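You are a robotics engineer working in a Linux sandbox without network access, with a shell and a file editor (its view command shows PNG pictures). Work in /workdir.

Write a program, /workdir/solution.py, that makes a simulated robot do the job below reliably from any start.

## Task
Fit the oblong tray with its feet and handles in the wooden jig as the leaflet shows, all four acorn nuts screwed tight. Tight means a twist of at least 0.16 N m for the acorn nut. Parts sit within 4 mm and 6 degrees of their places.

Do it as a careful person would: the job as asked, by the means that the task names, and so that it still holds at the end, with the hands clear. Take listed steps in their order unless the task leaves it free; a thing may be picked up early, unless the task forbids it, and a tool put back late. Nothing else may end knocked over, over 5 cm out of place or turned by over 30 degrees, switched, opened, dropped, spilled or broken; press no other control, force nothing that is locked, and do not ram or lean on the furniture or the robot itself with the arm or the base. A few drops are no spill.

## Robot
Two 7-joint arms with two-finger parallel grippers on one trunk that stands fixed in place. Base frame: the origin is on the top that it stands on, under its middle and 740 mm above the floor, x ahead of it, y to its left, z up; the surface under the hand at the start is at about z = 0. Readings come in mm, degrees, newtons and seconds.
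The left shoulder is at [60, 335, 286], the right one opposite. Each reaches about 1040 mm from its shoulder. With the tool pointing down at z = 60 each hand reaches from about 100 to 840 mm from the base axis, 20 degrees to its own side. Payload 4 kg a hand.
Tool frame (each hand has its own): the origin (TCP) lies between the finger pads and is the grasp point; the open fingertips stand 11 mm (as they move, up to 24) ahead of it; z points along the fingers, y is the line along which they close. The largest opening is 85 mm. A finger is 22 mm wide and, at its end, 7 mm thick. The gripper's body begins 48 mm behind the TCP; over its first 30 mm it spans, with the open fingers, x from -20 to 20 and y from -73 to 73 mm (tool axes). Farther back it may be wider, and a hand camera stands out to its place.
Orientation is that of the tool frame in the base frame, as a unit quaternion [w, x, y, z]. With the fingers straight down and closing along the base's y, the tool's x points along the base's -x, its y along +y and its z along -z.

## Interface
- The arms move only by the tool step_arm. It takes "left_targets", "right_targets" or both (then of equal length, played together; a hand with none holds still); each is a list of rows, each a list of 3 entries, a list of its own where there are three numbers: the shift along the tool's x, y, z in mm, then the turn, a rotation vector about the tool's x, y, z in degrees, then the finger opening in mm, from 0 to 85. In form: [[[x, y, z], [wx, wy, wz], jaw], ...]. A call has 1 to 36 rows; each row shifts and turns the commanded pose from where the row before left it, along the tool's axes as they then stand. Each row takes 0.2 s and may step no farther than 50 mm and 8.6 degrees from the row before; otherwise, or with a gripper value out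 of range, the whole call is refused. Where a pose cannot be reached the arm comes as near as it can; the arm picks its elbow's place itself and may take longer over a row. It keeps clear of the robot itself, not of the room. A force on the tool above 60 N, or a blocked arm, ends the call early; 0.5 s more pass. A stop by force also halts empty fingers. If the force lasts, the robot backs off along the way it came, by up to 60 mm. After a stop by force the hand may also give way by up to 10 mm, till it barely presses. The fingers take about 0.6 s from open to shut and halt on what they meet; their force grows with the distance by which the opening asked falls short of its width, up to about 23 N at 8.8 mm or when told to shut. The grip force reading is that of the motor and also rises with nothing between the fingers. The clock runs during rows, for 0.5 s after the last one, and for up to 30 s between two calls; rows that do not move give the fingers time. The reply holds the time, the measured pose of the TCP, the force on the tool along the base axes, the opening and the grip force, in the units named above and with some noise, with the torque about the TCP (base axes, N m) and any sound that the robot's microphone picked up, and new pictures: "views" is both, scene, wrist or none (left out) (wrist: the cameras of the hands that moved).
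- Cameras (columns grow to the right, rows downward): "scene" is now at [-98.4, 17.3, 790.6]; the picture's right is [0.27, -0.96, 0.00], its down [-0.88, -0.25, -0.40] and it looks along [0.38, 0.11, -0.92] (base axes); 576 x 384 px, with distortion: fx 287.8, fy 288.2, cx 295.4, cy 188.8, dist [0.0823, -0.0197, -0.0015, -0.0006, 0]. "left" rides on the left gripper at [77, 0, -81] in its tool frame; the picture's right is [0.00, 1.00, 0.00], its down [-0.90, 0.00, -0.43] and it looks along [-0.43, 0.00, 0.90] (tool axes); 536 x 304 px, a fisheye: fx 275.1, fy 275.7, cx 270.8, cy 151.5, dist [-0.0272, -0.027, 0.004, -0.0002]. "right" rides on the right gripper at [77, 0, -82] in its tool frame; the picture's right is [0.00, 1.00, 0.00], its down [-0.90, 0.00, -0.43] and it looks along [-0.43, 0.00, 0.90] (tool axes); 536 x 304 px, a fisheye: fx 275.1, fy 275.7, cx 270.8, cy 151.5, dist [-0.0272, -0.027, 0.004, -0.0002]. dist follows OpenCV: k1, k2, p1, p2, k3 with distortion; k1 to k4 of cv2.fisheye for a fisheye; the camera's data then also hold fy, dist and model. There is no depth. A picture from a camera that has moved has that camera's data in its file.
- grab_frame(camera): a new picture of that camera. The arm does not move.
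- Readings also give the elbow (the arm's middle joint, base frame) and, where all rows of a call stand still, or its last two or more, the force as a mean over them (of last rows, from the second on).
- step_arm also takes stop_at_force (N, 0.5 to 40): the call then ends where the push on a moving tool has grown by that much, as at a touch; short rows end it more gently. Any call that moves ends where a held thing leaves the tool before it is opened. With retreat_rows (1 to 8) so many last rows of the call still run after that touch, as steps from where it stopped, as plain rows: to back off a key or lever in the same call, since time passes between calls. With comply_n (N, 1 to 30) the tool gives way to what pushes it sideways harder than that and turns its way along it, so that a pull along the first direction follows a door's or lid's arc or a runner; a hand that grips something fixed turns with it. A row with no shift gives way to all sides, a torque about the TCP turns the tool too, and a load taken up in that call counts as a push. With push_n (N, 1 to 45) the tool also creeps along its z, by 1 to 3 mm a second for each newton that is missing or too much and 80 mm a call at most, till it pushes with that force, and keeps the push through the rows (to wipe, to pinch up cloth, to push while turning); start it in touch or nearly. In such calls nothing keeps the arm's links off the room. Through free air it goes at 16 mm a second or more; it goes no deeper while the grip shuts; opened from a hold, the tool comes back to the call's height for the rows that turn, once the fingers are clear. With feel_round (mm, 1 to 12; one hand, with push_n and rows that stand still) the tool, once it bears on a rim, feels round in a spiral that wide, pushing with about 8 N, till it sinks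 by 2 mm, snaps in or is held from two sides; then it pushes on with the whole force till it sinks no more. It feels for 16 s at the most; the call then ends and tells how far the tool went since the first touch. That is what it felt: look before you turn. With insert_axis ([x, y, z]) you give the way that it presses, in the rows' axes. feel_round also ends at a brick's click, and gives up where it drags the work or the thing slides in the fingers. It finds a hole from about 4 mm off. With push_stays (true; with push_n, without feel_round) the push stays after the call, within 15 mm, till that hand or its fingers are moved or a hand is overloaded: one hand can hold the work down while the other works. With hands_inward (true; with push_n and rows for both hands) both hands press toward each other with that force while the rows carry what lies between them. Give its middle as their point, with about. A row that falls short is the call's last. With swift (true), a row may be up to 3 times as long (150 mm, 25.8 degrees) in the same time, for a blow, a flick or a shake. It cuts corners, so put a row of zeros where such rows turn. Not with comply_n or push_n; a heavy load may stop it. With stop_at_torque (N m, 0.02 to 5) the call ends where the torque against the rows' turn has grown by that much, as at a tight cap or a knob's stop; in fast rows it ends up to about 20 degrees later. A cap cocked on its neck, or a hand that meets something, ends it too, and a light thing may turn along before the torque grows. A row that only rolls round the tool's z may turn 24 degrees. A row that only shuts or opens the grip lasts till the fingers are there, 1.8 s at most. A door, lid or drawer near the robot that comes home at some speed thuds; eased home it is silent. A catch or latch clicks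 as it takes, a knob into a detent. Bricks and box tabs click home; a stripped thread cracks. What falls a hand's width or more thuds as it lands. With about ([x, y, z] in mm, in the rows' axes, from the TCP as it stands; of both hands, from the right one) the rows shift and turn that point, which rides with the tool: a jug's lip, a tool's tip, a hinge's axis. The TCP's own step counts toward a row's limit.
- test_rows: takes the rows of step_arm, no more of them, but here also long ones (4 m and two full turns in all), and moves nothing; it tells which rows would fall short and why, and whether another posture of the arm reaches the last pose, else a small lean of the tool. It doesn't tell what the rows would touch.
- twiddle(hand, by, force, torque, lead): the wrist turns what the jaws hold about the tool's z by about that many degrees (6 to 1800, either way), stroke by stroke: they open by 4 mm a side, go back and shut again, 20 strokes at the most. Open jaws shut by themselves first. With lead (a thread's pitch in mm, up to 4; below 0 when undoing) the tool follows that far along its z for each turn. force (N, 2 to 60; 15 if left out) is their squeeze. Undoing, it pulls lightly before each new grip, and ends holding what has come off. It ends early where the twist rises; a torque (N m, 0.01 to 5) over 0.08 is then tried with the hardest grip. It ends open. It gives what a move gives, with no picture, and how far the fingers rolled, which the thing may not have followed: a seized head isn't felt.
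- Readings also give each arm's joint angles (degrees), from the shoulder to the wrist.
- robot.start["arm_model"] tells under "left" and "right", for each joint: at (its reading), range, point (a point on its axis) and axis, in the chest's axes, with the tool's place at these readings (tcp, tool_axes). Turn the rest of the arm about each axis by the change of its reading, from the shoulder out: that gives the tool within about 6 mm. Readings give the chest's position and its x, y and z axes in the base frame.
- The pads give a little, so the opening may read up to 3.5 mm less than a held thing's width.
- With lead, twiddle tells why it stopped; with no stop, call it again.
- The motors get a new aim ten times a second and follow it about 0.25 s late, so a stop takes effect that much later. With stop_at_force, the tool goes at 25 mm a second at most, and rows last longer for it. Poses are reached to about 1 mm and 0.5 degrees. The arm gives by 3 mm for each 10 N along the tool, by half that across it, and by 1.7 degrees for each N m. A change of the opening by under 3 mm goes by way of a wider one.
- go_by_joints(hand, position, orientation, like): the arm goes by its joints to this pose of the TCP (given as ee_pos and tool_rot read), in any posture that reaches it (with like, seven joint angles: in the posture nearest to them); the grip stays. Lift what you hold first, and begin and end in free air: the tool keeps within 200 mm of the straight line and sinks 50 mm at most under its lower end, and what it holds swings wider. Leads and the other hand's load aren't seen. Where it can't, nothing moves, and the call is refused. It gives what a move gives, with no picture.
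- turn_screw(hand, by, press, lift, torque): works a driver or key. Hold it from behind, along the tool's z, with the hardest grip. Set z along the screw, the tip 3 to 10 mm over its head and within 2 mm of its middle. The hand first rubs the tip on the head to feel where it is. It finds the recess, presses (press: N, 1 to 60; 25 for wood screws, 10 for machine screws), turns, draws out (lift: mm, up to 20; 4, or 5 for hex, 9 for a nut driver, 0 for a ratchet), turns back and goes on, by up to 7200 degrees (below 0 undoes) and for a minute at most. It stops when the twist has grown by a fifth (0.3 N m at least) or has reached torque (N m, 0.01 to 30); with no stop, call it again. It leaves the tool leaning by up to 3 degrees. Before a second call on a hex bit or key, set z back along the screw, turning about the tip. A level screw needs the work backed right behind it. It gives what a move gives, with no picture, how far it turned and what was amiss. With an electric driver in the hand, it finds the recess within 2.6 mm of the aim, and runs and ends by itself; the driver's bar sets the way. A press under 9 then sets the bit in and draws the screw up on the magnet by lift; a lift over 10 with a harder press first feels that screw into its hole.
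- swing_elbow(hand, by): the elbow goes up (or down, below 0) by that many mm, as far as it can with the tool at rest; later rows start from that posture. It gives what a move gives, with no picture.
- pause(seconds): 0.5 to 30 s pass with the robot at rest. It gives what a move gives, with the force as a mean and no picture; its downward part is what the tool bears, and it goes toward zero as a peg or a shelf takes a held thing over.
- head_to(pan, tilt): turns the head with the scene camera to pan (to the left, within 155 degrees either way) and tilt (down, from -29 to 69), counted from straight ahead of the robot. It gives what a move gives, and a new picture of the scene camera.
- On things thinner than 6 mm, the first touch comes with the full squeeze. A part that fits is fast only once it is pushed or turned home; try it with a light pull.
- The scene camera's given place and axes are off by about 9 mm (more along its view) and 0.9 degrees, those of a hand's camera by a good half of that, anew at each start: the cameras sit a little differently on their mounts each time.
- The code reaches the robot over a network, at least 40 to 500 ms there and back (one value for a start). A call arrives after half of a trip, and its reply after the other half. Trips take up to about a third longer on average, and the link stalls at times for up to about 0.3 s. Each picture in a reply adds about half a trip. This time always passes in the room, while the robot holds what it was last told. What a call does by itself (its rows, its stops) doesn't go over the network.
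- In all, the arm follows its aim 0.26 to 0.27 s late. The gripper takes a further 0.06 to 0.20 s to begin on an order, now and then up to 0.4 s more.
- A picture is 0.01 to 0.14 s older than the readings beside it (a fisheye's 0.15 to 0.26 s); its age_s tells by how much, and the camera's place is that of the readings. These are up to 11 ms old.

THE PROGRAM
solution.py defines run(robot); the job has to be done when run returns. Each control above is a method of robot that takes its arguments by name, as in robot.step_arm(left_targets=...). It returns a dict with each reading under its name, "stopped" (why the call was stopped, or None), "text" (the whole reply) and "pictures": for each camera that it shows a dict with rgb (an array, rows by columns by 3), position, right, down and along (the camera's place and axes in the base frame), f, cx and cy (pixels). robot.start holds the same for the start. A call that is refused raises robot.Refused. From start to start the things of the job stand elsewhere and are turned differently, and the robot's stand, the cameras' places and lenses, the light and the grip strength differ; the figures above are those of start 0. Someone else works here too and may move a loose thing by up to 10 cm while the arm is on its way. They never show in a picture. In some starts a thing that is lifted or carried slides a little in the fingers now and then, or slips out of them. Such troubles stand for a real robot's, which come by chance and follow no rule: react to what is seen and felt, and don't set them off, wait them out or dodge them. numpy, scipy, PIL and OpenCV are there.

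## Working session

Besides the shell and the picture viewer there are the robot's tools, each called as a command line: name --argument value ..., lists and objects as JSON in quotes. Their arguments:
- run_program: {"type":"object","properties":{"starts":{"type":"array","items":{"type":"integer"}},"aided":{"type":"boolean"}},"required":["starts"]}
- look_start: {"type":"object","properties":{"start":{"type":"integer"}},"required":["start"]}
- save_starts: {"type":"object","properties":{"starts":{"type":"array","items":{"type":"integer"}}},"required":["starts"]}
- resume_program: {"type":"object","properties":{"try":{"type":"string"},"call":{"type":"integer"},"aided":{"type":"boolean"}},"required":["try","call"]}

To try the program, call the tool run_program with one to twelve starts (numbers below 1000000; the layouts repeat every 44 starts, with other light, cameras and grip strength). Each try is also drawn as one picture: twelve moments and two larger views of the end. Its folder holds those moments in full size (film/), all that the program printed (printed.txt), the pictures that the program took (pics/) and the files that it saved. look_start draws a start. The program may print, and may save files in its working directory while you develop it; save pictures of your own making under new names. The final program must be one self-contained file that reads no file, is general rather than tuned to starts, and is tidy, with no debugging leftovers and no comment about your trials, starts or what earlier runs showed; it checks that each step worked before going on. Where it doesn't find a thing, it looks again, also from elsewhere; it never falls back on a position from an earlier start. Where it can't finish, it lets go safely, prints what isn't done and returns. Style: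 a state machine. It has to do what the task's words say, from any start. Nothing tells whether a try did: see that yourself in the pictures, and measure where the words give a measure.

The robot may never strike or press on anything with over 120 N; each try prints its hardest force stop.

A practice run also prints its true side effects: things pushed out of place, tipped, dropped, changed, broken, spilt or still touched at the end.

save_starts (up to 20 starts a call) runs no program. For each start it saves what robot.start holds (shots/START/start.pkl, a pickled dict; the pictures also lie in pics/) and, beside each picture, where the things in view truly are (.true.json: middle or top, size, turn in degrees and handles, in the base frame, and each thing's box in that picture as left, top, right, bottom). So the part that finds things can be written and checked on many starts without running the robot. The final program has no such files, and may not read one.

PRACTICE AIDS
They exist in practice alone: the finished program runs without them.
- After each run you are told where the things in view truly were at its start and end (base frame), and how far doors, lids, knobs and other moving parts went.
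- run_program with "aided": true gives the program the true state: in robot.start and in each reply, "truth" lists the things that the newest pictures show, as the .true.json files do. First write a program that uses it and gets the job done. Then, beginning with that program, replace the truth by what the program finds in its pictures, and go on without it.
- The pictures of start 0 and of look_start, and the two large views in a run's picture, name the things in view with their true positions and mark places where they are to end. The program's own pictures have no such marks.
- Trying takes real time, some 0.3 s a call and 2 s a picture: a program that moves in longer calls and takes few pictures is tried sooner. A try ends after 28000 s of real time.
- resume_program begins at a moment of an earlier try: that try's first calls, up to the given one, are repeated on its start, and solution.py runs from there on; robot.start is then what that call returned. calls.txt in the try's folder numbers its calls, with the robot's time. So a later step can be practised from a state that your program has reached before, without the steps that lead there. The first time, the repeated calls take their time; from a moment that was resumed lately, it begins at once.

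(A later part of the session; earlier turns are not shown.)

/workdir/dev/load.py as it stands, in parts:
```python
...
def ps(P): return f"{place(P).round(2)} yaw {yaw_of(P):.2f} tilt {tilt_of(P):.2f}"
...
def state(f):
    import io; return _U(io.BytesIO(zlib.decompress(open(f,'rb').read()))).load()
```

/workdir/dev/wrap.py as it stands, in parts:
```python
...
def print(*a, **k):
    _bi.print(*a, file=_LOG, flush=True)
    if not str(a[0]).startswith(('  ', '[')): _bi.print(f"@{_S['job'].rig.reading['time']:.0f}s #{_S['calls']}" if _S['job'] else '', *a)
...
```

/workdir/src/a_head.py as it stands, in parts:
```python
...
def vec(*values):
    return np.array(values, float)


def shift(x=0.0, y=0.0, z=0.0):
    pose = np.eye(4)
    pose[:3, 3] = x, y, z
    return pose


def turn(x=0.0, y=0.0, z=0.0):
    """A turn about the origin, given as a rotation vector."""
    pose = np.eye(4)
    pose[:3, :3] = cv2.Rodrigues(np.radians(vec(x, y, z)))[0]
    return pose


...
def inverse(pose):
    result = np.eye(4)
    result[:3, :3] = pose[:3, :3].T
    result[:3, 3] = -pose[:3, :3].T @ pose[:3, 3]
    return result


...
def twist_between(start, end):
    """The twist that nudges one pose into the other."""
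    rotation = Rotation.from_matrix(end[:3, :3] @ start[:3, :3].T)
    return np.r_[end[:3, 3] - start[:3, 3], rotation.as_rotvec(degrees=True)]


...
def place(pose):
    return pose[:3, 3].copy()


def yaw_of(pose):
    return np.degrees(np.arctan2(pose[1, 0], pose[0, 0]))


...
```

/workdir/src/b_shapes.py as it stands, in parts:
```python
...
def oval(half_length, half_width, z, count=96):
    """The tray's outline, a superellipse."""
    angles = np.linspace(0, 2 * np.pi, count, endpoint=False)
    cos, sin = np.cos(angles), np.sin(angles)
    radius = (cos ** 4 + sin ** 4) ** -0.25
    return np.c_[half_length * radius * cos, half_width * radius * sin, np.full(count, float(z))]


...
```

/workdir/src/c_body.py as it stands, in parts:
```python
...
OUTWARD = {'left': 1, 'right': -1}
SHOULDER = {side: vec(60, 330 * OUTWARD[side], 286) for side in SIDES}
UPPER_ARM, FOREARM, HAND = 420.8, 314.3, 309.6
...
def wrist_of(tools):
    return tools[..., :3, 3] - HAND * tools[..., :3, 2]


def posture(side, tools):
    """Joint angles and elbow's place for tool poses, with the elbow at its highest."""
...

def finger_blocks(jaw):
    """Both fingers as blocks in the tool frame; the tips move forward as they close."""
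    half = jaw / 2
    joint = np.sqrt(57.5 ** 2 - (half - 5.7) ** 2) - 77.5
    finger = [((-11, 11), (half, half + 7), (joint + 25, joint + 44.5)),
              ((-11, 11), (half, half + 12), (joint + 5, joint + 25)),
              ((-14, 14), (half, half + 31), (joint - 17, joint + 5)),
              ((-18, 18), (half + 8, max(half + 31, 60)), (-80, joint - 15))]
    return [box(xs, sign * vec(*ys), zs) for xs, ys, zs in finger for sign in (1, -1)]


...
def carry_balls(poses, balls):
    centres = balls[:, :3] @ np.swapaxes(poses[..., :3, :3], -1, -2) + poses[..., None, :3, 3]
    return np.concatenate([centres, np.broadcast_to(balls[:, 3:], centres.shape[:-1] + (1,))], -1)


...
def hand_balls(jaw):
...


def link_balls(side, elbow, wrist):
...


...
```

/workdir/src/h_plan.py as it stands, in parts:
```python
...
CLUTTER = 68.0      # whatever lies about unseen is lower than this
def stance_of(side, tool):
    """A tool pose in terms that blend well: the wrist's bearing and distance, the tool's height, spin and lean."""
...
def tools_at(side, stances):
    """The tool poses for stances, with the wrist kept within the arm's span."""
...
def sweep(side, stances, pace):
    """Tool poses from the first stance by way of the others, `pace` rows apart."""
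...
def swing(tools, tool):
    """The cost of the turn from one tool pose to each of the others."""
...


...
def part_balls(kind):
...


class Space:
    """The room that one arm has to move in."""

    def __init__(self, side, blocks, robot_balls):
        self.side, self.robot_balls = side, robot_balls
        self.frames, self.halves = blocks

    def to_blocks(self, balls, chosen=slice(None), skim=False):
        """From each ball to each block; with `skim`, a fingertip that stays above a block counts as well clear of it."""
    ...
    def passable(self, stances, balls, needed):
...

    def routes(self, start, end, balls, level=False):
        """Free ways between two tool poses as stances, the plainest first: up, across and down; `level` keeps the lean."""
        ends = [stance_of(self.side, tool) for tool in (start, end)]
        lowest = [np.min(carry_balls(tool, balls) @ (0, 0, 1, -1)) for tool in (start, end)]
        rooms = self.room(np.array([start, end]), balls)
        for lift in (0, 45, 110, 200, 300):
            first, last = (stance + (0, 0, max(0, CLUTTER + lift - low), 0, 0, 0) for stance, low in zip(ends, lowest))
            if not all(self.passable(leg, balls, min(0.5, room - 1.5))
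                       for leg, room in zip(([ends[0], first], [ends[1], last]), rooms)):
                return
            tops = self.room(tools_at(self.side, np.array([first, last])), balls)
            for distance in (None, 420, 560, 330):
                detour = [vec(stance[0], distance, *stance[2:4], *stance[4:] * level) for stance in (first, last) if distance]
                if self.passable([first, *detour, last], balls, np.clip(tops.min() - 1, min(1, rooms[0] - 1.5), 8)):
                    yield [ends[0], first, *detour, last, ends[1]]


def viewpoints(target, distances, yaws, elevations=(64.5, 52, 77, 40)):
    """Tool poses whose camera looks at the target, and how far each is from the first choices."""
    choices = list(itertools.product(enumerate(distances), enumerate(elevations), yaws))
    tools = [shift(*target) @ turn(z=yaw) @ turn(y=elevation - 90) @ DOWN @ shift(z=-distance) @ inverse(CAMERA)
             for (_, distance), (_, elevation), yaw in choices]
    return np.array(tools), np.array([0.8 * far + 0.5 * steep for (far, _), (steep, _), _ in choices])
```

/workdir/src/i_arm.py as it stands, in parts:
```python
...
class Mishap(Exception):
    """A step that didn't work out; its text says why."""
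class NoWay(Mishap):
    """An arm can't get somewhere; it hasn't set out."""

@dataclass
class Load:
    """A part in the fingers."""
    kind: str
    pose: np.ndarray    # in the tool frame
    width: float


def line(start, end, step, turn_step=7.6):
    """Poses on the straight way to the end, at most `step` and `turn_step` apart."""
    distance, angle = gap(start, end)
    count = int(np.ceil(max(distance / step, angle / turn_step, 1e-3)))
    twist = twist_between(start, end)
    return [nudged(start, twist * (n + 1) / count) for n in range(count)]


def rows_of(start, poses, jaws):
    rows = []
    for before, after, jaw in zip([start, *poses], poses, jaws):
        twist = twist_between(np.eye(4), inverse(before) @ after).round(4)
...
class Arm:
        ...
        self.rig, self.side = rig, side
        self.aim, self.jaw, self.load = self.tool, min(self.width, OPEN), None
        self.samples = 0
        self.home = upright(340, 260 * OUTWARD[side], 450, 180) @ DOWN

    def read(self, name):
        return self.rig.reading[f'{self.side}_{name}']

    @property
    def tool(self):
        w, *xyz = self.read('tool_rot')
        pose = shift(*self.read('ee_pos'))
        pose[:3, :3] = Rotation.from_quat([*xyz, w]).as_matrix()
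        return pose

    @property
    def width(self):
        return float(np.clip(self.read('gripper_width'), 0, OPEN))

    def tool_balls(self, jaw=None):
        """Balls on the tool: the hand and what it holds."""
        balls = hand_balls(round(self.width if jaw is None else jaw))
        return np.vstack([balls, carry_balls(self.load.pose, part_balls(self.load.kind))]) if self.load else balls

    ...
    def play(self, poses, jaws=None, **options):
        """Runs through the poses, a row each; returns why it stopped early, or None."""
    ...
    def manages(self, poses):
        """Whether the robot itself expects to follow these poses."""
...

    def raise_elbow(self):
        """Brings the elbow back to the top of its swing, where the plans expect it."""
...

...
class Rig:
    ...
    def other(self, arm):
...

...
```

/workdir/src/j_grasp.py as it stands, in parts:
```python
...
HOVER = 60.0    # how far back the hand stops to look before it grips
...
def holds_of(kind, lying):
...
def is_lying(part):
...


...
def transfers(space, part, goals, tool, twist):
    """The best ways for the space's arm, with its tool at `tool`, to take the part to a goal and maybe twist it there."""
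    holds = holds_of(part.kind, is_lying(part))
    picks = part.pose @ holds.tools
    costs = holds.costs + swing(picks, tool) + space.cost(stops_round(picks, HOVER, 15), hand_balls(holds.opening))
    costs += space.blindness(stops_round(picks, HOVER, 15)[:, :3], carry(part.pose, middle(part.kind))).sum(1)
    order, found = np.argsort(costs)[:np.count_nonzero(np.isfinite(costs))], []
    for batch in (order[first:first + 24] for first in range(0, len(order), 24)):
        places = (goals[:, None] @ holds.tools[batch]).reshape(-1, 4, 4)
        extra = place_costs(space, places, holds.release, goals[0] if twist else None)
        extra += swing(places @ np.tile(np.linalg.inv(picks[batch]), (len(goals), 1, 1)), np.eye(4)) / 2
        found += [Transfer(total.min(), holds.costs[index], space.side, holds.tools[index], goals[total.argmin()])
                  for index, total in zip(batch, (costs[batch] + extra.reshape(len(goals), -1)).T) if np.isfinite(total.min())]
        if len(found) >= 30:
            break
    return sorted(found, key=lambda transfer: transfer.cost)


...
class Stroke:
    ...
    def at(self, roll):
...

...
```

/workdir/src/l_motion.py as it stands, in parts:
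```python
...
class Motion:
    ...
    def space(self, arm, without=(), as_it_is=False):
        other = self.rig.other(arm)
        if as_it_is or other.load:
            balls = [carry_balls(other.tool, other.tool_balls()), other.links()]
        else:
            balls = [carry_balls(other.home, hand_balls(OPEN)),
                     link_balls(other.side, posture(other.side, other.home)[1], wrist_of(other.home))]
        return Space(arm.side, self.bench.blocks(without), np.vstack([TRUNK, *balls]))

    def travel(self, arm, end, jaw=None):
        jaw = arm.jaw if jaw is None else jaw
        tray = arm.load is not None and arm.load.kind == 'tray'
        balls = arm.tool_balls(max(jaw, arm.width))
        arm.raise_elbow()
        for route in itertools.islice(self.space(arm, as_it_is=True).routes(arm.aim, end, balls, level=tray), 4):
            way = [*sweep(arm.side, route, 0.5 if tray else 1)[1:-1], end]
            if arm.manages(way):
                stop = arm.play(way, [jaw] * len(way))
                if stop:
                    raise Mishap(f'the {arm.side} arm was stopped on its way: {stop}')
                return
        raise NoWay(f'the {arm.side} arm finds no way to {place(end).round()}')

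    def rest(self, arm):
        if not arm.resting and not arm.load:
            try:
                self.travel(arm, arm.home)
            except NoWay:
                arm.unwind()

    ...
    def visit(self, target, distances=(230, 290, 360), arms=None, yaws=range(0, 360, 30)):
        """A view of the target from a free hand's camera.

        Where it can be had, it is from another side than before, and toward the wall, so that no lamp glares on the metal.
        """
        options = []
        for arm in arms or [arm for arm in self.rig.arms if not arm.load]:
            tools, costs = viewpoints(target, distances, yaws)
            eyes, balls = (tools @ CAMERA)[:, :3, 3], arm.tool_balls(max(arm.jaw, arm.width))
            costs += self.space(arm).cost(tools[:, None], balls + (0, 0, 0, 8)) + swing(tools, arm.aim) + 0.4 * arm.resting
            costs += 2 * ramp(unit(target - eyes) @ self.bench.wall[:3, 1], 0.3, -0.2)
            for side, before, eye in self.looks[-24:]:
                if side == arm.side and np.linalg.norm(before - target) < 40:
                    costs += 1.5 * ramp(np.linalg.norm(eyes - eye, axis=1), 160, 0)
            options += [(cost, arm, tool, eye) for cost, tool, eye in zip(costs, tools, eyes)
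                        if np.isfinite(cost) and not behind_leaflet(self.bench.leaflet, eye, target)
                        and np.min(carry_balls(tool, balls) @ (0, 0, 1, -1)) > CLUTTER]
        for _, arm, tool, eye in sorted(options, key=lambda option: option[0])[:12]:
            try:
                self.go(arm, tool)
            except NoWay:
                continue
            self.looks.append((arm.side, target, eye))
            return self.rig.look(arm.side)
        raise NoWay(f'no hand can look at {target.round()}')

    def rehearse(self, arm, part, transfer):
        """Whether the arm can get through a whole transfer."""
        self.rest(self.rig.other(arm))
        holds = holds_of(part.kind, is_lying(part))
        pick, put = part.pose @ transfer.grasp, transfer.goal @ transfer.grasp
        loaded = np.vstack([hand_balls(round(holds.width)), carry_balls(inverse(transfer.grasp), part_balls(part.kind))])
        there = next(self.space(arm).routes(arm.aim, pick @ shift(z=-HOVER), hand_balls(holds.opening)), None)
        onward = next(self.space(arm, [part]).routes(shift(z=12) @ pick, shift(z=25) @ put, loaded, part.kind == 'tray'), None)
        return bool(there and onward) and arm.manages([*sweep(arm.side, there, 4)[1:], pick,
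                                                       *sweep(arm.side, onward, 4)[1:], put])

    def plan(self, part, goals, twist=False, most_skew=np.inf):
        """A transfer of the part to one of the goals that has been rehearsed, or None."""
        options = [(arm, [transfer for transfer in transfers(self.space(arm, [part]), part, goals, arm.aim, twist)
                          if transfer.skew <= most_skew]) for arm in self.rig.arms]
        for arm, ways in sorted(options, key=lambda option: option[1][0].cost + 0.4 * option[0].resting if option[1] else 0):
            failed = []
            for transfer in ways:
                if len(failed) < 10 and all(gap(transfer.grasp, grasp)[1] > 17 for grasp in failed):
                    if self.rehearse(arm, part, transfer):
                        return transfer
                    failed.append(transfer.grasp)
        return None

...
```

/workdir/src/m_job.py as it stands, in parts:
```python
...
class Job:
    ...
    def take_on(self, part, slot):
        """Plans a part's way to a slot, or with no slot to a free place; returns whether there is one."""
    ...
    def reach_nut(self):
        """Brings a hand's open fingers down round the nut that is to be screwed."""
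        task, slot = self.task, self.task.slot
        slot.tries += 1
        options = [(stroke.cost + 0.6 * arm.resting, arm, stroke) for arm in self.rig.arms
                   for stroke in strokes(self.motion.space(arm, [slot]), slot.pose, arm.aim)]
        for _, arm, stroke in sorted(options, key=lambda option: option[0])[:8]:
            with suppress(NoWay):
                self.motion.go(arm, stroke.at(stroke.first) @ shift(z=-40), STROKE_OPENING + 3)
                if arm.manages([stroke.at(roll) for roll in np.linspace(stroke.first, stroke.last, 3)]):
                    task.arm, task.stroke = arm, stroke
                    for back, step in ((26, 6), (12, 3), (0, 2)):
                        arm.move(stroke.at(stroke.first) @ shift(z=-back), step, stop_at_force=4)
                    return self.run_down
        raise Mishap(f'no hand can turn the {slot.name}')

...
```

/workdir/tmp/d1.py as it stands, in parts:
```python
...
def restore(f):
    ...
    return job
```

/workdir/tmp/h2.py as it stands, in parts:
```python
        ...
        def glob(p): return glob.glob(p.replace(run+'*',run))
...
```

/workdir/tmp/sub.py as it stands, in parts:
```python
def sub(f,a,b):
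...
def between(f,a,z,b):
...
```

```bash
cd /workdir && cat tmp/sub.py && cat > tmp/e1.py <<'E'
exec(open('/workdir/tmp/sub.py').read())
sub('c_body.py','''def finger_blocks(jaw):''','''def forward(side, joints):
    """For joint angles: the tool's pose, the elbow's place, and the tool's twist for a degree of each joint."""
    sign = OUTWARD[side]
    own_axes = np.array([(0, 0, -sign), *[(0, 1, 0), (0, 0, sign)] * 3])
    pose, points, axes = shift(*SHOULDER[side]), [], []
    for axis, angle, length in zip(own_axes, joints - vec(0, 0, 0, 0, 0, 0, 180), (0, 0, UPPER_ARM, 0, FOREARM, 0, HAND)):
        points.append(place(pose))
        axes.append(pose[:3, :3] @ axis)
        pose = pose @ turn(*axis * angle) @ shift(z=length)
    return pose, points[3], np.c_[np.radians(np.cross(axes, place(pose) - points)), axes].T


def trace(side, joints, tools):
    """The elbow's places along a way and the joints at its end; the robot turns its joints as little as it can."""
    elbows = []
    for tool in np.repeat(tools, 2, 0):
        pose, elbow, slopes = forward(side, joints)
        joints = joints + slopes.T @ np.linalg.solve(slopes @ slopes.T + 0.002 * np.eye(6), twist_between(pose, tool))
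        elbows.append(elbow)
    return np.array(elbows[1::2]), joints


def finger_blocks(jaw):''')
between('h_plan.py','    def routes(self','def viewpoints(','''    def routes(self, start, end, balls, level):
        """Free routes between two tool poses as stances, the plainest first: up, across and down; `level` keeps the lean."""
        ends = [stance_of(self.side, tool) for tool in (start, end)]
        lowest = [np.min(carry_balls(tool, balls) @ (0, 0, 1, -1)) for tool in (start, end)]
        rooms = self.room(np.array([start, end]), balls)
        for lift in (0, 45, 110) if level else (0, 45, 110, 200, 300):
            first, last = (stance + (0, 0, max(0, CLUTTER + lift - low), 0, 0, 0) for stance, low in zip(ends, lowest))
            if not all(self.passable(leg, balls, min(0.5, room - 1.5))
                       for leg, room in zip(([ends[0], first], [ends[1], last]), rooms)):
                return
            tops = self.room(tools_at(self.side, np.array([first, last])), balls)
            for distance in (None, 420, 560, 330):
                detour = [vec(stance[0], distance, *stance[2:4], *stance[4:] * level) for stance in (first, last) if distance]
                if self.passable([first, *detour, last], balls, np.clip(tops.min() - 1, min(1, rooms[0] - 1.5), 8)):
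                    yield [ends[0], first, *detour, last, ends[1]]

    def bears(self, tools, elbows, load=None):
        """Whether the arm, with its elbow there, keeps off the room, and its load well off the robot."""
        links = link_balls(self.side, elbows, wrist_of(tools))
        room = self.to_blocks(links[:, 3:], self.halves.max(1) > 150).min((1, 2))
        if room.min() < min(4, room[0] - 1.5):
            return False
        if load is not None and load.kind == 'tray':
            rims = carry_balls(tools @ load.pose, np.c_[oval(143, 94, 12, 24), np.full(24, 14)])
            room = vec(*[clearance(rim, np.vstack([own[:13], self.robot_balls])) for rim, own in zip(rims, links)])
            return room.min() > min(35, room[0] - 3, room[-1] - 3)
        return True

    def ways(self, joints, start, end, jaw, load=None):
        """Free ways from a posture to a tool pose: the rows' poses, and the joints at the end."""
        tray = load is not None and load.kind == 'tray'
        for route in itertools.islice(self.routes(start, end, tool_balls(jaw, load), tray), 8):
            way = np.array([start, *sweep(self.side, route, 0.5 if tray else 1)[1:-1], end])
            elbows, final = trace(self.side, joints, way)
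            if self.bears(way, elbows, load):
                yield list(way[1:]), final


''')
sub('h_plan.py','''class Space:''','''@dataclass
class Load:
    """A part in the fingers."""
    kind: str
    pose: np.ndarray    # in the tool frame
    width: float


def tool_balls(jaw, load=None):
    """Balls on the tool: the hand and what it holds."""
    balls = hand_balls(round(jaw))
    return np.vstack([balls, carry_balls(load.pose, part_balls(load.kind))]) if load else balls


def clearance(balls, others):
    return np.min(cdist(balls[:, :3], others[:, :3]) - balls[:, 3:] - others[:, 3])


class Space:''')
between('i_arm.py','@dataclass\nclass Load','def line(','')
between('i_arm.py','    def tool_balls(self','    @property\n    def resting','''    @property
    def joints(self):
        return vec(*self.read('joint angles'))

''')
between('l_motion.py','    def travel(self','    def rest(self','''    def travel(self, arm, end, jaw=None):
        jaw = arm.jaw if jaw is None else jaw
        for may_swing in (not arm.load, True):
            if may_swing:
                arm.raise_elbow()
            ways = self.space(arm, as_it_is=True).ways(arm.joints, arm.aim, end, max(jaw, arm.width), arm.load)
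            way = next((way for way, _ in itertools.islice(ways, 4) if arm.manages(way)), None)
            if way:
                stop = arm.play(way, [jaw] * len(way))
                if stop:
                    raise Mishap(f'the {arm.side} arm was stopped on its way: {stop}')
                return
        raise NoWay(f'the {arm.side} arm finds no way to {place(end).round()}')

    def allows(self, arm, poses):
        """Whether the arm can follow the poses without its elbow touching anything."""
        poses = np.array([arm.aim, *poses])
        return self.space(arm).bears(poses, trace(arm.side, arm.joints, poses)[0]) and arm.manages(list(poses[1:]))

''')
sub('l_motion.py','other.tool_balls())','tool_balls(other.width, other.load))')
sub('l_motion.py','arm.tool_balls(max(arm.jaw, arm.width))','tool_balls(max(arm.jaw, arm.width))')
between('l_motion.py','    def rehearse(self','    def plan(self','''    def rehearse(self, arm, part, transfer):
        """Whether the arm can get through a whole transfer."""
        self.rest(self.rig.other(arm))
        holds = holds_of(part.kind, is_lying(part))
        pick, put = part.pose @ transfer.grasp, transfer.goal @ transfer.grasp
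        load = Load(part.kind, inverse(transfer.grasp), holds.width)
        for there, joints in itertools.islice(self.space(arm).ways(arm.joints, arm.aim, pick @ shift(z=-HOVER), holds.opening), 1):
            joints = trace(arm.side, joints, np.array([pick, shift(z=12) @ pick]))[1]
            for onward, _ in self.space(arm, [part]).ways(joints, shift(z=12) @ pick, shift(z=25) @ put, holds.width, load):
                return arm.manages([*there, pick, *onward, put])
        return False

''')
sub('l_motion.py','''            failed = []
''','''            failed = []
            arm.raise_elbow()
''')
sub('j_grasp.py','''        extra += swing(places @ np.tile(np.linalg.inv(picks[batch]), (len(goals), 1, 1)), np.eye(4)) / 2
''','''        turns = posture(space.side, places)[0] - np.tile(posture(space.side, picks[batch])[0], (len(goals), 1))
        extra += np.abs(turns).max(1) / (100 if part.kind == 'tray' else 700)
''')
sub('m_job.py','''                if arm.manages([stroke.at(roll) for roll in np.linspace(stroke.first, stroke.last, 3)]):''','''                if self.motion.allows(arm, [stroke.at(roll) for roll in np.linspace(stroke.first, stroke.last, 9)]):''')
E
python3 tmp/e1.py && cat > tmp/p1.py <<'E'
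exec(open('tmp/d1.py').read())
import os,time
# replan the tray in all recorded runs
for D in sorted(glob.glob('runs/027_start*')):
    for f in sorted(glob.glob(D+'/state_*_approach*')):
        k=state(f)
        if k['task']['part'].kind!='tray': continue
        job=restore(f); job.rig.robot.swing_elbow=lambda **a:{}; part=job.task.part; slot=job.bench.slots[4]; t0=time.time()
        ok=job.take_on(part,slot); t=job.task.transfer; arm=job.task.arm
        s=f"{D[5:]} {ok} {time.time()-t0:.1f}s "
        if ok:
            pick=part.pose@t.grasp; L=Load('tray',inverse(t.grasp),3)
            j=posture(arm.side,pick)[0]
            way,_=next(job.motion.space(arm,[part]).ways(j,shift(z=12)@pick,shift(z=25)@t.goal@t.grasp,3,L),([],0))
            s+=f"{arm.side} cost {t.cost:.1f} skew {t.skew:.1f} rows {len(way)} top {max([(w@L.pose)[2,3] for w in way],default=0):.0f} yaw {yaw_of(part.pose):.0f}->{yaw_of(t.goal):.0f}"
        else: s+=f"aside {job.take_on(part,None)} {ps(job.task.transfer.goal)}"
        print(s); break
E
python3 tmp/p1.py
```

```text
def sub(f,a,b):
    f='/workdir/src/'+f if not f.startswith(('dev/','tmp/')) else '/workdir/'+f
    s=open(f).read(); assert s.count(a)==1,(f,s.count(a),a); open(f,'w').write(s.replace(a,b))
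def between(f,a,z,b):
    f='/workdir/src/'+f if not f.startswith(('dev/','tmp/')) else '/workdir/'+f
    s=open(f).read(); assert s.count(a)==1,(f,s.count(a),a); i=s.index(a); j=s.index(z,i+1) if z else len(s); open(f,'w').write(s[:i]+b+s[j:])
027_start0 True 0.4s left cost 0.8 skew 0.2 rows 22 top 69 yaw 25->90
027_start1 True 0.1s left cost 1.2 skew 0.2 rows 18 top 69 yaw 19->-0
027_start10 False 6.4s aside False [449.88  30.87  43.  ] yaw 179.99 tilt 0.00
027_start11 True 0.1s left cost 1.3 skew 0.2 rows 21 top 69 yaw 63->-0
027_start3 True 0.2s left cost 0.7 skew 0.0 rows 24 top 69 yaw 130->90
027_start4 True 0.1s left cost 0.6 skew 0.0 rows 16 top 69 yaw 39->0
027_start6 True 0.2s left cost 0.9 skew 0.0 rows 33 top 69 yaw 18->-90
027_start7 True 0.1s left cost 2.6 skew 1.2 rows 20 top 69 yaw 138->-180
027_start8 True 0.1s left cost 2.1 skew 1.2 rows 23 top 69 yaw 69->-0
027_start9 True 0.3s left cost 0.8 skew 0.2 rows 24 top 114 yaw 147->90
```

```bash
cd /workdir; wc -l src/*.py dev/*.py; ls runs | tail -30; cat build.py; cat dev/wrap.py
```

```text
    88 src/a_head.py
    67 src/b_shapes.py
   112 src/c_body.py
   168 src/d_view.py
   167 src/e_fit.py
    93 src/f_find.py
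    99 src/g_bench.py
   181 src/h_plan.py
   159 src/i_arm.py
   142 src/j_grasp.py
   153 src/k_spot.py
   119 src/l_motion.py
   506 src/m_job.py
    40 dev/cam0.py
    29 dev/e1.py
    14 dev/e10.py
    14 dev/e11.py
    11 dev/e12.py
     9 dev/e13.py
     8 dev/e14.py
    16 dev/e15.py
    12 dev/e16.py
    11 dev/e17.py
    15 dev/e18.py
    24 dev/e19.py
    22 dev/e2.py
     6 dev/e20.py
    16 dev/e21.py
    14 dev/e3.py
    15 dev/e4.py
    17 dev/e5.py
    26 dev/e6.py
    26 dev/e7.py
    25 dev/e8.py
    22 dev/e9.py
    57 dev/lib0.py
    84 dev/lib1.py
    82 dev/load.py
   116 dev/wrap.py
  2785 total
018_start0
019_start0
020_start0
021_start0
022_start0
023_start0
024_start0
024_start2
024_start3
025_start0
025_start1
026_start0
026_start1
026_start2
026_start3
026_start4
026_start5
027_start0
027_start1
027_start10
027_start11
027_start2
027_start3
027_start4
027_start5
027_start6
027_start7
027_start8
027_start9
028_start0
"""build.py final | dev [extra python] | resume RUNDIR CALL [extra python]"""
import glob, sys, base64, shutil, time, os
src = ''.join(open(f).read() for f in sorted(glob.glob('/workdir/src/[a-z]_*.py')))
mode = sys.argv[1]
if mode != 'final':
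    src += open('/workdir/dev/wrap.py').read()
    extra = sys.argv[2:]
    if mode == 'resume':
        f = sorted(glob.glob(f'/workdir/runs/{extra[0]}/state_{int(extra[1]):04d}_*'), key=os.path.getmtime)[0]; print(f)
        src += f"\n_RESUME = {base64.b64encode(open(f,'rb').read())!r}\n_RESUME_CALL = {int(extra[1])}\n"; extra = extra[2:]
    for e in extra: src += '\n' + (open(e).read() if e.endswith('.py') else e) + '\n'
compile(src, 'solution.py', 'exec'); open('/workdir/solution.py', 'w').write(src)
shutil.copytree('/workdir/src', f'/workdir/bak/src_{time.strftime("%d_%H%M%S")}')
print(len(src.splitlines()), 'lines')


# ================================================================ development wrapper
import pickle as _pk, time as _tm, traceback as _tb, base64 as _b64, zlib as _zl, builtins as _bi
np.set_printoptions(precision=1, suppress=True, linewidth=200)
_LOG = open('log.txt', 'w')
def print(*a, **k):
    _bi.print(*a, file=_LOG, flush=True)
    if not str(a[0]).startswith(('  ', '[')): _bi.print(f"@{_S['job'].rig.reading['time']:.0f}s #{_S['calls']}" if _S['job'] else '', *a)
_S = dict(calls=0, looks=0, state='', truth=None, job=None)
_KIND = {'tray foot': 'foot', 'oblong tray': 'tray', 'tray handle': 'handle', 'acorn nut': 'nut', 'leaflet': 'leaflet'}
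def _ps(P): return f"({P[0,3]:.1f} {P[1,3]:.1f} {P[2,3]:.1f} y{yaw_of(P):.1f} t{tilt_of(P):.1f})"
def _true(kind, pose):
    c = carry(pose, middle(kind)); T = [t for t in (_S['truth'] or []) if _KIND.get(t['name']) == kind]
    if not T: return ''
    t = min(T, key=lambda t: np.linalg.norm(vec(*t['centre']) - c)); e = c - t['centre']
    return f" err[{e[0]:.1f} {e[1]:.1f} {e[2]:.1f} y{wrapped(yaw_of(pose) - t['yaw'], dict(SYMMETRY, leaflet=360)[kind]) * (kind != 'nut'):.1f} T{t['tilt']} z{t['foot_top_z'][0]:.0f}]"
_call0 = Rig.call
def _call(self, control, **a):
    _S['calls'] += 1
    r = _call0(self, control, **a)
    if r.get('truth') and control == 'grab_frame': _S['truth'] = r['truth']
    odd = {k: v for k, v in r.items() if not k.startswith(('left_', 'right_', 'chest', 'stopped')) and k not in ('taken', 'text', 'time', 'truth', 'pictures', 'head pan, tilt', 'arm_model') and 'joints allow' not in k and 'so far' not in k}
    if control == 'test_rows': odd = {k: v for k, v in odd.items() if 'fall short' in k}
    if r.get('stopped') and not ('stop_at_force' in a and 'changed by as much' in r['stopped']): odd['STOP'] = r['stopped']
    if odd: print(f"      #{_S['calls']} {control}", str(odd)[:330])
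    if control == 'swing_elbow': print('      swing', a, 'now off', np.linalg.norm(posture(a['hand'], self.arms[SIDES.index(a['hand'])].tool)[1] - r[a['hand'] + '_elbow']).round())
    return r
Rig.call = _call
_look0 = Rig.look
def _look(self, name):
    v = _look0(self, name); j = _S['job']
    pic = dict(v.picture); pic['rgb'] = cv2.imencode('.png', pic['rgb'])[1]
    b = j.bench
    d = dict(pic=pic, name=name, last={k: x for k, x in self.reading.items() if k not in ('pictures', 'arm_model', 'text', 'truth')}, truth=_S['truth'], state=_S['state'],
             wood=v.camera.wood, mount=v.camera.mount, call=_S['calls'], load={a.side: (a.load.kind, a.load.pose) for a in self.arms if a.load},
             bench=b and dict(top=b.top.astype(np.float16), jig=b.jig, leaflet=b.leaflet, wall=b.wall, loose=[(p.kind, p.pose, p.quality) for p in b.loose], filled=[s.filled for s in b.slots]))
    open(f"look_{_S['looks']:03d}.pkl", 'wb').write(_zl.compress(_pk.dumps(d), 1)); v.number = _S['looks']; _S['looks'] += 1
    return v
Rig.look = _look
_fit0 = fit
def fit(kind, pose, views, *a, **k):
    f = _fit0(kind, pose, views, *a, **k)
    import sys; who = sys._getframe(1).f_code.co_name
    if who != 'identify':
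        print(f"      fit {who} L{getattr(views[0], 'number', '')} {kind} {_ps(f.pose)} m{f.match:.2f} s{f.seen:.2f} d{twist_between(pose, f.pose)}" + (_true('tray' if kind == 'holes' else kind, f.pose) if kind != 'jig' else ''))
    return f
_cal0 = calibrate
def calibrate(jig, views):
    p, m = _cal0(jig, views); print('      calibrate', _ps(jig), '->', _ps(p), np.round(np.array(m) * 100).astype(int), {k: c.mount.round(2).tolist() for k, c in _S['job'].rig.cameras.items()}); return p, m
_spot0 = spot
def spot(view, *a):
    S = _spot0(view, *a)
    if _S['state'] != 'measure_jig' or not view.lens.fisheye:
        print(f"      spot L{getattr(view, 'number', '')}", ' | '.join(f"{s.kind}{'-lying' if is_lying(s) else ''} q{s.quality:.2f} ({s.pose[0,3]:.0f} {s.pose[1,3]:.0f} {s.pose[2,3]:.0f})" + _true(s.kind, s.pose) for s in S))
    return S
_glide0 = Arm.glide
def _glide(self, end, step=20.0, **o):
    r = _glide0(self, end, step, **o); j = _S['job']
    if 'stop_at_force' in o and _S['state'] == 'gauge': print(f"      gauge {carry(inverse(j.task.slot.pose), carry(self.tool, (0, 0, TIP)))} {r}"[:60])
    if 'stop_at_force' in o and self.load and j.task.transfer and (r or step < 2):
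        print(f"      lowered: off goal {twist_between(j.task.transfer.goal, self.tool @ self.load.pose)} F{self.read('force')} w{self.width} {'touch' if r else 'free'}")
    return r
Arm.glide = _glide
_play0 = Arm.play
def _play(self, poses, jaws=None, **o):
    r = _play0(self, poses, jaws, **o)
    if _S['state'] == 'run_down' and self.jaw == 0: print(f"      stroke T{self.read('wrist_torque')} F{self.read('force')} w{self.width} g{self.read('gripper_force')}")
    return r
Arm.play = _play
_take0 = Job.take_on
def _take(self, part, slot):
    r = _take0(self, part, slot); t = self.task and self.task.transfer
    print(f"      plan {part.kind} {_ps(part.pose)} q{part.quality:.2f} -> {slot and slot.name}: " + (f"{t.side} cost {t.cost:.1f} skew {t.skew:.1f} goal {_ps(t.goal)}" if r else 'NONE'))
    return r
Job.take_on = _take
def _state(name):
    f = getattr(Job, name)
    def g(self):
        _S['state'] = name
        print(f"[{self.rig.reading['time']:.0f}s #{_S['calls']} cpu{_tm.process_time():.0f}] {name}", flush=True)
        if self.bench and self.bench.slots:
            keep = dict(bench=self.bench, cameras=self.rig.cameras, stage=self.stage, state=name, looks=self.motion.looks, task=self.task and {**vars(self.task), 'arm': self.task.arm and self.task.arm.side},
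                        arms=[{k: v for k, v in vars(a).items() if k != 'rig'} for a in self.rig.arms], reading={k: x for k, x in self.rig.reading.items() if k not in ('pictures', 'arm_model', 'text', 'truth')})
            open(f"state_{_S['calls']:04d}_{name}.pkl", 'wb').write(_zl.compress(_dumps(keep), 1))
        if _STOP(self, name): return None
        if name in ('seat', 'set_down') and self.task.arm.load and self.rig.robot.start.get('truth') is not None and self.task.arm.load.kind != 'tray':
            a = self.task.arm; self.rig.look(a.side); print('      HELD', a.load.kind, _true(a.load.kind, a.tool @ a.load.pose), 'w', a.width, a.load.width)
        r = f(self)
        if name == 'measure_jig':
            for p in self.bench.loose: print(f"      loose {p.kind} {_ps(p.pose)} q{p.quality:.2f}")
            print('      leaflet', _ps(self.bench.leaflet), 'wall', _ps(self.bench.wall))
        return r
    setattr(Job, name, g)
class _P(_pk.Pickler):
    def persistent_id(self, o): return o.__name__ if isinstance(o, type) and o.__name__ in ('Bench', 'Thing', 'Slot', 'Load', 'Transfer', 'Camera', 'Stroke') else None
class _U(_pk.Unpickler):
    def persistent_load(self, n): return globals()[n]
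def _dumps(o):
    import io; f = io.BytesIO(); _P(f).dump(o); return f.getvalue()
for _n in 'survey measure_jig find choose approach grasp carry line_up_tray seat release set_down inspect reach_nut run_down tighten gauge recover'.split(): _state(_n)
def _STOP(job, name): return False
_RESUME = None
def run(robot):
    if _RESUME:
        import io; k = _U(io.BytesIO(_zl.decompress(_b64.b64decode(_RESUME)))).load(); _S['calls'] = _RESUME_CALL
        robot.start = {**k['reading'], **robot.start, 'pictures': {}}
    job = _S['job'] = Job(robot)
    if _RESUME:
        job.bench, job.rig.cameras, job.stage = k['bench'], k['cameras'], k['stage']; job.motion = Motion(job.rig, job.bench); job.motion.looks = k['looks']
        for a, v in zip(job.rig.arms, k['arms']): vars(a).update(v)
        if k['task']: job.task = Task(**{**k['task'], 'arm': k['task']['arm'] and job.rig.arms[SIDES.index(k['task']['arm'])]})
        job.survey = getattr(job, k['state'])
    try: job.run()
    except Exception: print('CRASH', _tb.format_exc())
    print(f"END {job.rig.reading['time']:.0f}s calls {_S['calls']} looks {_S['looks']} cpu {_tm.process_time():.0f} mishaps {job.mishaps}")
```

```bash
cd /workdir; cat src/a_head.py src/b_shapes.py src/c_body.py
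```

```text
"""Fits the footed tray together in its jig: four feet, the tray, two handles, four acorn nuts.

Lengths are in mm and angles in degrees.  A pose is a 4 x 4 matrix in the base frame.
"""
import itertools
from contextlib import suppress
from dataclasses import dataclass, field
from functools import cached_property, lru_cache

import cv2
import numpy as np
from scipy.spatial.distance import cdist
from scipy.spatial.transform import Rotation


# ---------------------------------------------------------------- poses

def vec(*values):
    return np.array(values, float)


def shift(x=0.0, y=0.0, z=0.0):
    pose = np.eye(4)
    pose[:3, 3] = x, y, z
    return pose


def turn(x=0.0, y=0.0, z=0.0):
    """A turn about the origin, given as a rotation vector."""
    pose = np.eye(4)
    pose[:3, :3] = cv2.Rodrigues(np.radians(vec(x, y, z)))[0]
    return pose


def upright(x, y, z=0.0, yaw=0.0):
    return shift(x, y, z) @ turn(z=yaw)


def inverse(pose):
    result = np.eye(4)
    result[:3, :3] = pose[:3, :3].T
    result[:3, 3] = -pose[:3, :3].T @ pose[:3, 3]
    return result


def carry(pose, points):
    """The points of a pose's own frame, in the frame that the pose is given in."""
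    return np.asarray(points, float) @ pose[:3, :3].T + pose[:3, 3]


def nudged(pose, twist):
    """The pose, shifted by twist[:3] and turned about its own origin by twist[3:], on the outer axes."""
    result = turn(*twist[3:]) @ pose
    result[:3, 3] = pose[:3, 3] + twist[:3]
    return result


def twist_between(start, end):
    """The twist that nudges one pose into the other."""
    rotation = Rotation.from_matrix(end[:3, :3] @ start[:3, :3].T)
    return np.r_[end[:3, 3] - start[:3, 3], rotation.as_rotvec(degrees=True)]


def gap(one, other):
    """How far apart two poses are: distance and angle."""
    twist = twist_between(one, other)
    return np.linalg.norm(twist[:3]), np.linalg.norm(twist[3:])


def place(pose):
    return pose[:3, 3].copy()


def yaw_of(pose):
    return np.degrees(np.arctan2(pose[1, 0], pose[0, 0]))


def tilt_of(pose):
    return np.degrees(np.arccos(np.clip(pose[2, 2], -1, 1)))


def apart(one, other):
    """The level distance between two poses."""
    return np.linalg.norm(one[:2, 3] - other[:2, 3])


def unit(vectors):
    return vectors / (np.linalg.norm(vectors, axis=-1, keepdims=True) + 1e-12)


# ---------------------------------------------------------------- the things of the job

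def lathe(profile, count=24):
    """Points on a solid of revolution about z, from its (radius, height) profile."""
    angles = np.linspace(0, 2 * np.pi, count, endpoint=False)
    return np.array([(r * np.cos(a), r * np.sin(a), z) for r, z in profile for a in angles])


def box(xs, ys, zs):
    return np.array(list(itertools.product(xs, ys, zs)), float)


def oval(half_length, half_width, z, count=96):
    """The tray's outline, a superellipse."""
    angles = np.linspace(0, 2 * np.pi, count, endpoint=False)
    cos, sin = np.cos(angles), np.sin(angles)
    radius = (cos ** 4 + sin ** 4) ** -0.25
    return np.c_[half_length * radius * cos, half_width * radius * sin, np.full(count, float(z))]


def rod(start, end, radius):
    ball = lathe([(radius * np.cos(a), radius * np.sin(a)) for a in np.radians([-70, -35, 0, 35, 70])], 10)
    return np.vstack([ball + start, ball + end])


SHEET = shift(0, -27, 132.5) @ turn(x=-27.5)    # the middle of the leaflet's printed side, which leans back
SHEET_HALF = vec(210, 149.4)


def sheet_points(xs, heights):
    return carry(SHEET, box(xs, (0,), (vec(*heights) / SHEET[2, 3] - 1) * SHEET_HALF[1]))


JIG_HALF = (135.0, 80.0)
JIG_TOP = 18.0
JIG_EDGE = 16.4     # where the bevelled edges show
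POCKET_HALF = 12.0
POCKET_FLOOR = 11.0
STUD_X, STUD_Y = 102.0, 52.0
STUDS = [(i * STUD_X, j * STUD_Y) for i in (1, -1) for j in (1, -1)]

# Each shape is a list of convex pieces, with the origin in the middle of its underside.
SHAPES = {
    'foot': [box((-10.9, 10.9), (-10.9, 10.9), (0, 7.3)),
             lathe([(8, 7), (11.2, 10.5), (11.4, 19), (9.6, 22.5), (6.5, 24.5)]),
             lathe([(6.5, 25), (11.1, 29), (11.1, 31)]),
             lathe([(2.55, 31), (2.55, 46), (1.7, 47)], 12)],
    'nut': [lathe([(10.2, 0), (11.6, 4), (11.9, 14), (10.35, 19), (7.2, 24), (0.8, 29)])],
    'handle': [np.vstack([lathe([(10, 0), (10, 3)]) + (0, side * STUD_Y, 0) for side in (1, -1)]),
               lathe([(5.8, -10), (5.8, 10)])[:, [0, 2, 1]] + (0, 0, 44.5)]
              + [rod((0, side * y0, z0), (0, side * y1, z1), radius)
                 for side in (1, -1)
                 for y0, z0, y1, z1, radius in ((17, 3, 17, 5, 5), (17, 5, 21, 32, 3), (21, 32, 17, 42, 3.5),
                                                (17, 42, 10, 44.5, 4))],
    'tray': [np.vstack([oval(149.1, 99.6, 23.2), oval(136, 87, 0)])],
    'holes': [box((-STUD_X, STUD_X), (-STUD_Y, STUD_Y), (1.5,))],
    'leaflet': [np.vstack([sheet_points((-210, 210), (0, 265)), box((-210, 210), (96,), (0,))])],
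    'jig': [box((-JIG_HALF[0], JIG_HALF[0]), (-JIG_HALF[1], JIG_HALF[1]), (0, JIG_TOP))],
}


@lru_cache(maxsize=None)
def middle(kind):
    points = np.vstack(SHAPES[kind])
    return (points.min(0) + points.max(0)) / 2


# ---------------------------------------------------------------- the robot's body

SIDES = ('left', 'right')
OUTWARD = {'left': 1, 'right': -1}
SHOULDER = {side: vec(60, 330 * OUTWARD[side], 286) for side in SIDES}
UPPER_ARM, FOREARM, HAND = 420.8, 314.3, 309.6
SPAN = (256.0, 725.0)                       # from the shoulder to the wrist
JOINT_LOW = vec(-170, -120, -1, 2, -165, 14, -168)
JOINT_HIGH = vec(170, 120, 1, 144, 165, 115, 168)
DOWN = np.diag([-1.0, 1.0, -1.0, 1.0])      # the tool, pointing down and closing along y
OPEN = 85.0


def wrapped(angle, period=360.0):
    return (angle + period / 2) % period - period / 2


def wrist_of(tools):
    return tools[..., :3, 3] - HAND * tools[..., :3, 2]


def posture(side, tools):
    """Joint angles and elbow's place for tool poses, with the elbow at its highest."""
    reach = wrist_of(tools) - SHOULDER[side]
    bearing = np.arctan2(reach[..., 1], reach[..., 0])
    bend = np.arccos(np.clip((np.sum(reach ** 2, -1) - UPPER_ARM ** 2 - FOREARM ** 2) / (2 * UPPER_ARM * FOREARM), -1, 1))
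    lean = (np.arctan2(np.hypot(reach[..., 0], reach[..., 1]), reach[..., 2])
            - np.arctan2(FOREARM * np.sin(bend), UPPER_ARM + FOREARM * np.cos(bend)))

    def heading(slope):
        return np.stack([np.sin(slope) * np.cos(bearing), np.sin(slope) * np.sin(bearing), np.cos(slope)], -1)

    forearm, under = heading(lean + bend), heading(lean + bend + np.pi / 2)
    wrist = np.stack([under, np.cross(forearm, under), forearm], -2) @ tools[..., :3, :3]
    sign = OUTWARD[side]
    joints = np.stack([-sign * bearing, lean, 0 * lean, bend,
                       sign * np.arctan2(wrist[..., 1, 2], wrist[..., 0, 2]),
                       np.arccos(np.clip(wrist[..., 2, 2], -1, 1)),
                       np.pi + sign * np.arctan2(wrist[..., 2, 1], -wrist[..., 2, 0])], -1)
    return wrapped(np.degrees(joints)), SHOULDER[side] + UPPER_ARM * heading(lean)


def forward(side, joints):
    """For joint angles: the tool's pose, the elbow's place, and the tool's twist for a degree of each joint."""
    sign = OUTWARD[side]
    own_axes = np.array([(0, 0, -sign), *[(0, 1, 0), (0, 0, sign)] * 3])
    pose, points, axes = shift(*SHOULDER[side]), [], []
    for axis, angle, length in zip(own_axes, joints - vec(0, 0, 0, 0, 0, 0, 180), (0, 0, UPPER_ARM, 0, FOREARM, 0, HAND)):
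        points.append(place(pose))
        axes.append(pose[:3, :3] @ axis)
        pose = pose @ turn(*axis * angle) @ shift(z=length)
    return pose, points[3], np.c_[np.radians(np.cross(axes, place(pose) - points)), axes].T


def trace(side, joints, tools):
    """The elbow's places along a way and the joints at its end; the robot turns its joints as little as it can."""
    elbows = []
    for tool in np.repeat(tools, 2, 0):
        pose, elbow, slopes = forward(side, joints)
        joints = joints + slopes.T @ np.linalg.solve(slopes @ slopes.T + 0.002 * np.eye(6), twist_between(pose, tool))
        elbows.append(elbow)
    return np.array(elbows[1::2]), joints


def finger_blocks(jaw):
    """Both fingers as blocks in the tool frame; the tips move forward as they close."""
    half = jaw / 2
    joint = np.sqrt(57.5 ** 2 - (half - 5.7) ** 2) - 77.5
    finger = [((-11, 11), (half, half + 7), (joint + 25, joint + 44.5)),
              ((-11, 11), (half, half + 12), (joint + 5, joint + 25)),
              ((-14, 14), (half, half + 31), (joint - 17, joint + 5)),
              ((-18, 18), (half + 8, max(half + 31, 60)), (-80, joint - 15))]
    return [box(xs, sign * vec(*ys), zs) for xs, ys, zs in finger for sign in (1, -1)]


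def balls_in(points):
    """Balls (x, y, z, radius) that fill the bounding box of the points."""
    low, high = points.min(0), points.max(0)
    radius = max(np.min(high - low) / 2, 3.0)
    rows = [np.linspace(a + radius, b - radius, int(np.ceil((b - a) / (2 * radius) - 0.1))) if b - a > 2.2 * radius
            else [(a + b) / 2] for a, b in zip(low, high)]
    return np.array([(*centre, 1.12 * radius) for centre in itertools.product(*rows)])


def balls_along(start, end, radius, count):
    steps = np.linspace(0, 1, count)[:, None]
    centres = np.asarray(start)[..., None, :] * (1 - steps) + np.asarray(end)[..., None, :] * steps
    return np.concatenate([centres, np.full(centres.shape[:-1] + (1,), float(radius))], -1)


def carry_balls(poses, balls):
    centres = balls[:, :3] @ np.swapaxes(poses[..., :3, :3], -1, -2) + poses[..., None, :3, 3]
    return np.concatenate([centres, np.broadcast_to(balls[:, 3:], centres.shape[:-1] + (1,))], -1)


@lru_cache(maxsize=None)
def hand_balls(jaw):
    blocks = finger_blocks(jaw) + [box((-20, 20), (-42, 42), (-105, -48)), box((-54, -20), (-18, 18), (-120, -84)),
                                   box((64, 99), (-18, 18), (-116, -82)), box((30, 83), (-45, 45), (-175, -135))]
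    return np.vstack([balls_in(block) for block in blocks] + [balls_along((0, 0, -125), (0, 0, -HAND), 46, 6)])


def link_balls(side, elbow, wrist):
    return np.concatenate([balls_along(SHOULDER[side], elbow, 64, 9), balls_along(elbow, wrist, 48, 8)], -2)


TRUNK = np.vstack([balls_along((-30, 0, 115), (-95, 0, 600), 28, 14), balls_along((-55, 0, 100), (48, 0, 100), 34, 4),
                   balls_along((0, 0, 20), (0, 0, 50), 56, 2)]
                  + [balls_along(SHOULDER[side] * (1, 1, 0), SHOULDER[side], 54, 8) for side in SIDES]
                  + [np.r_[SHOULDER[side], 82] for side in SIDES])
```

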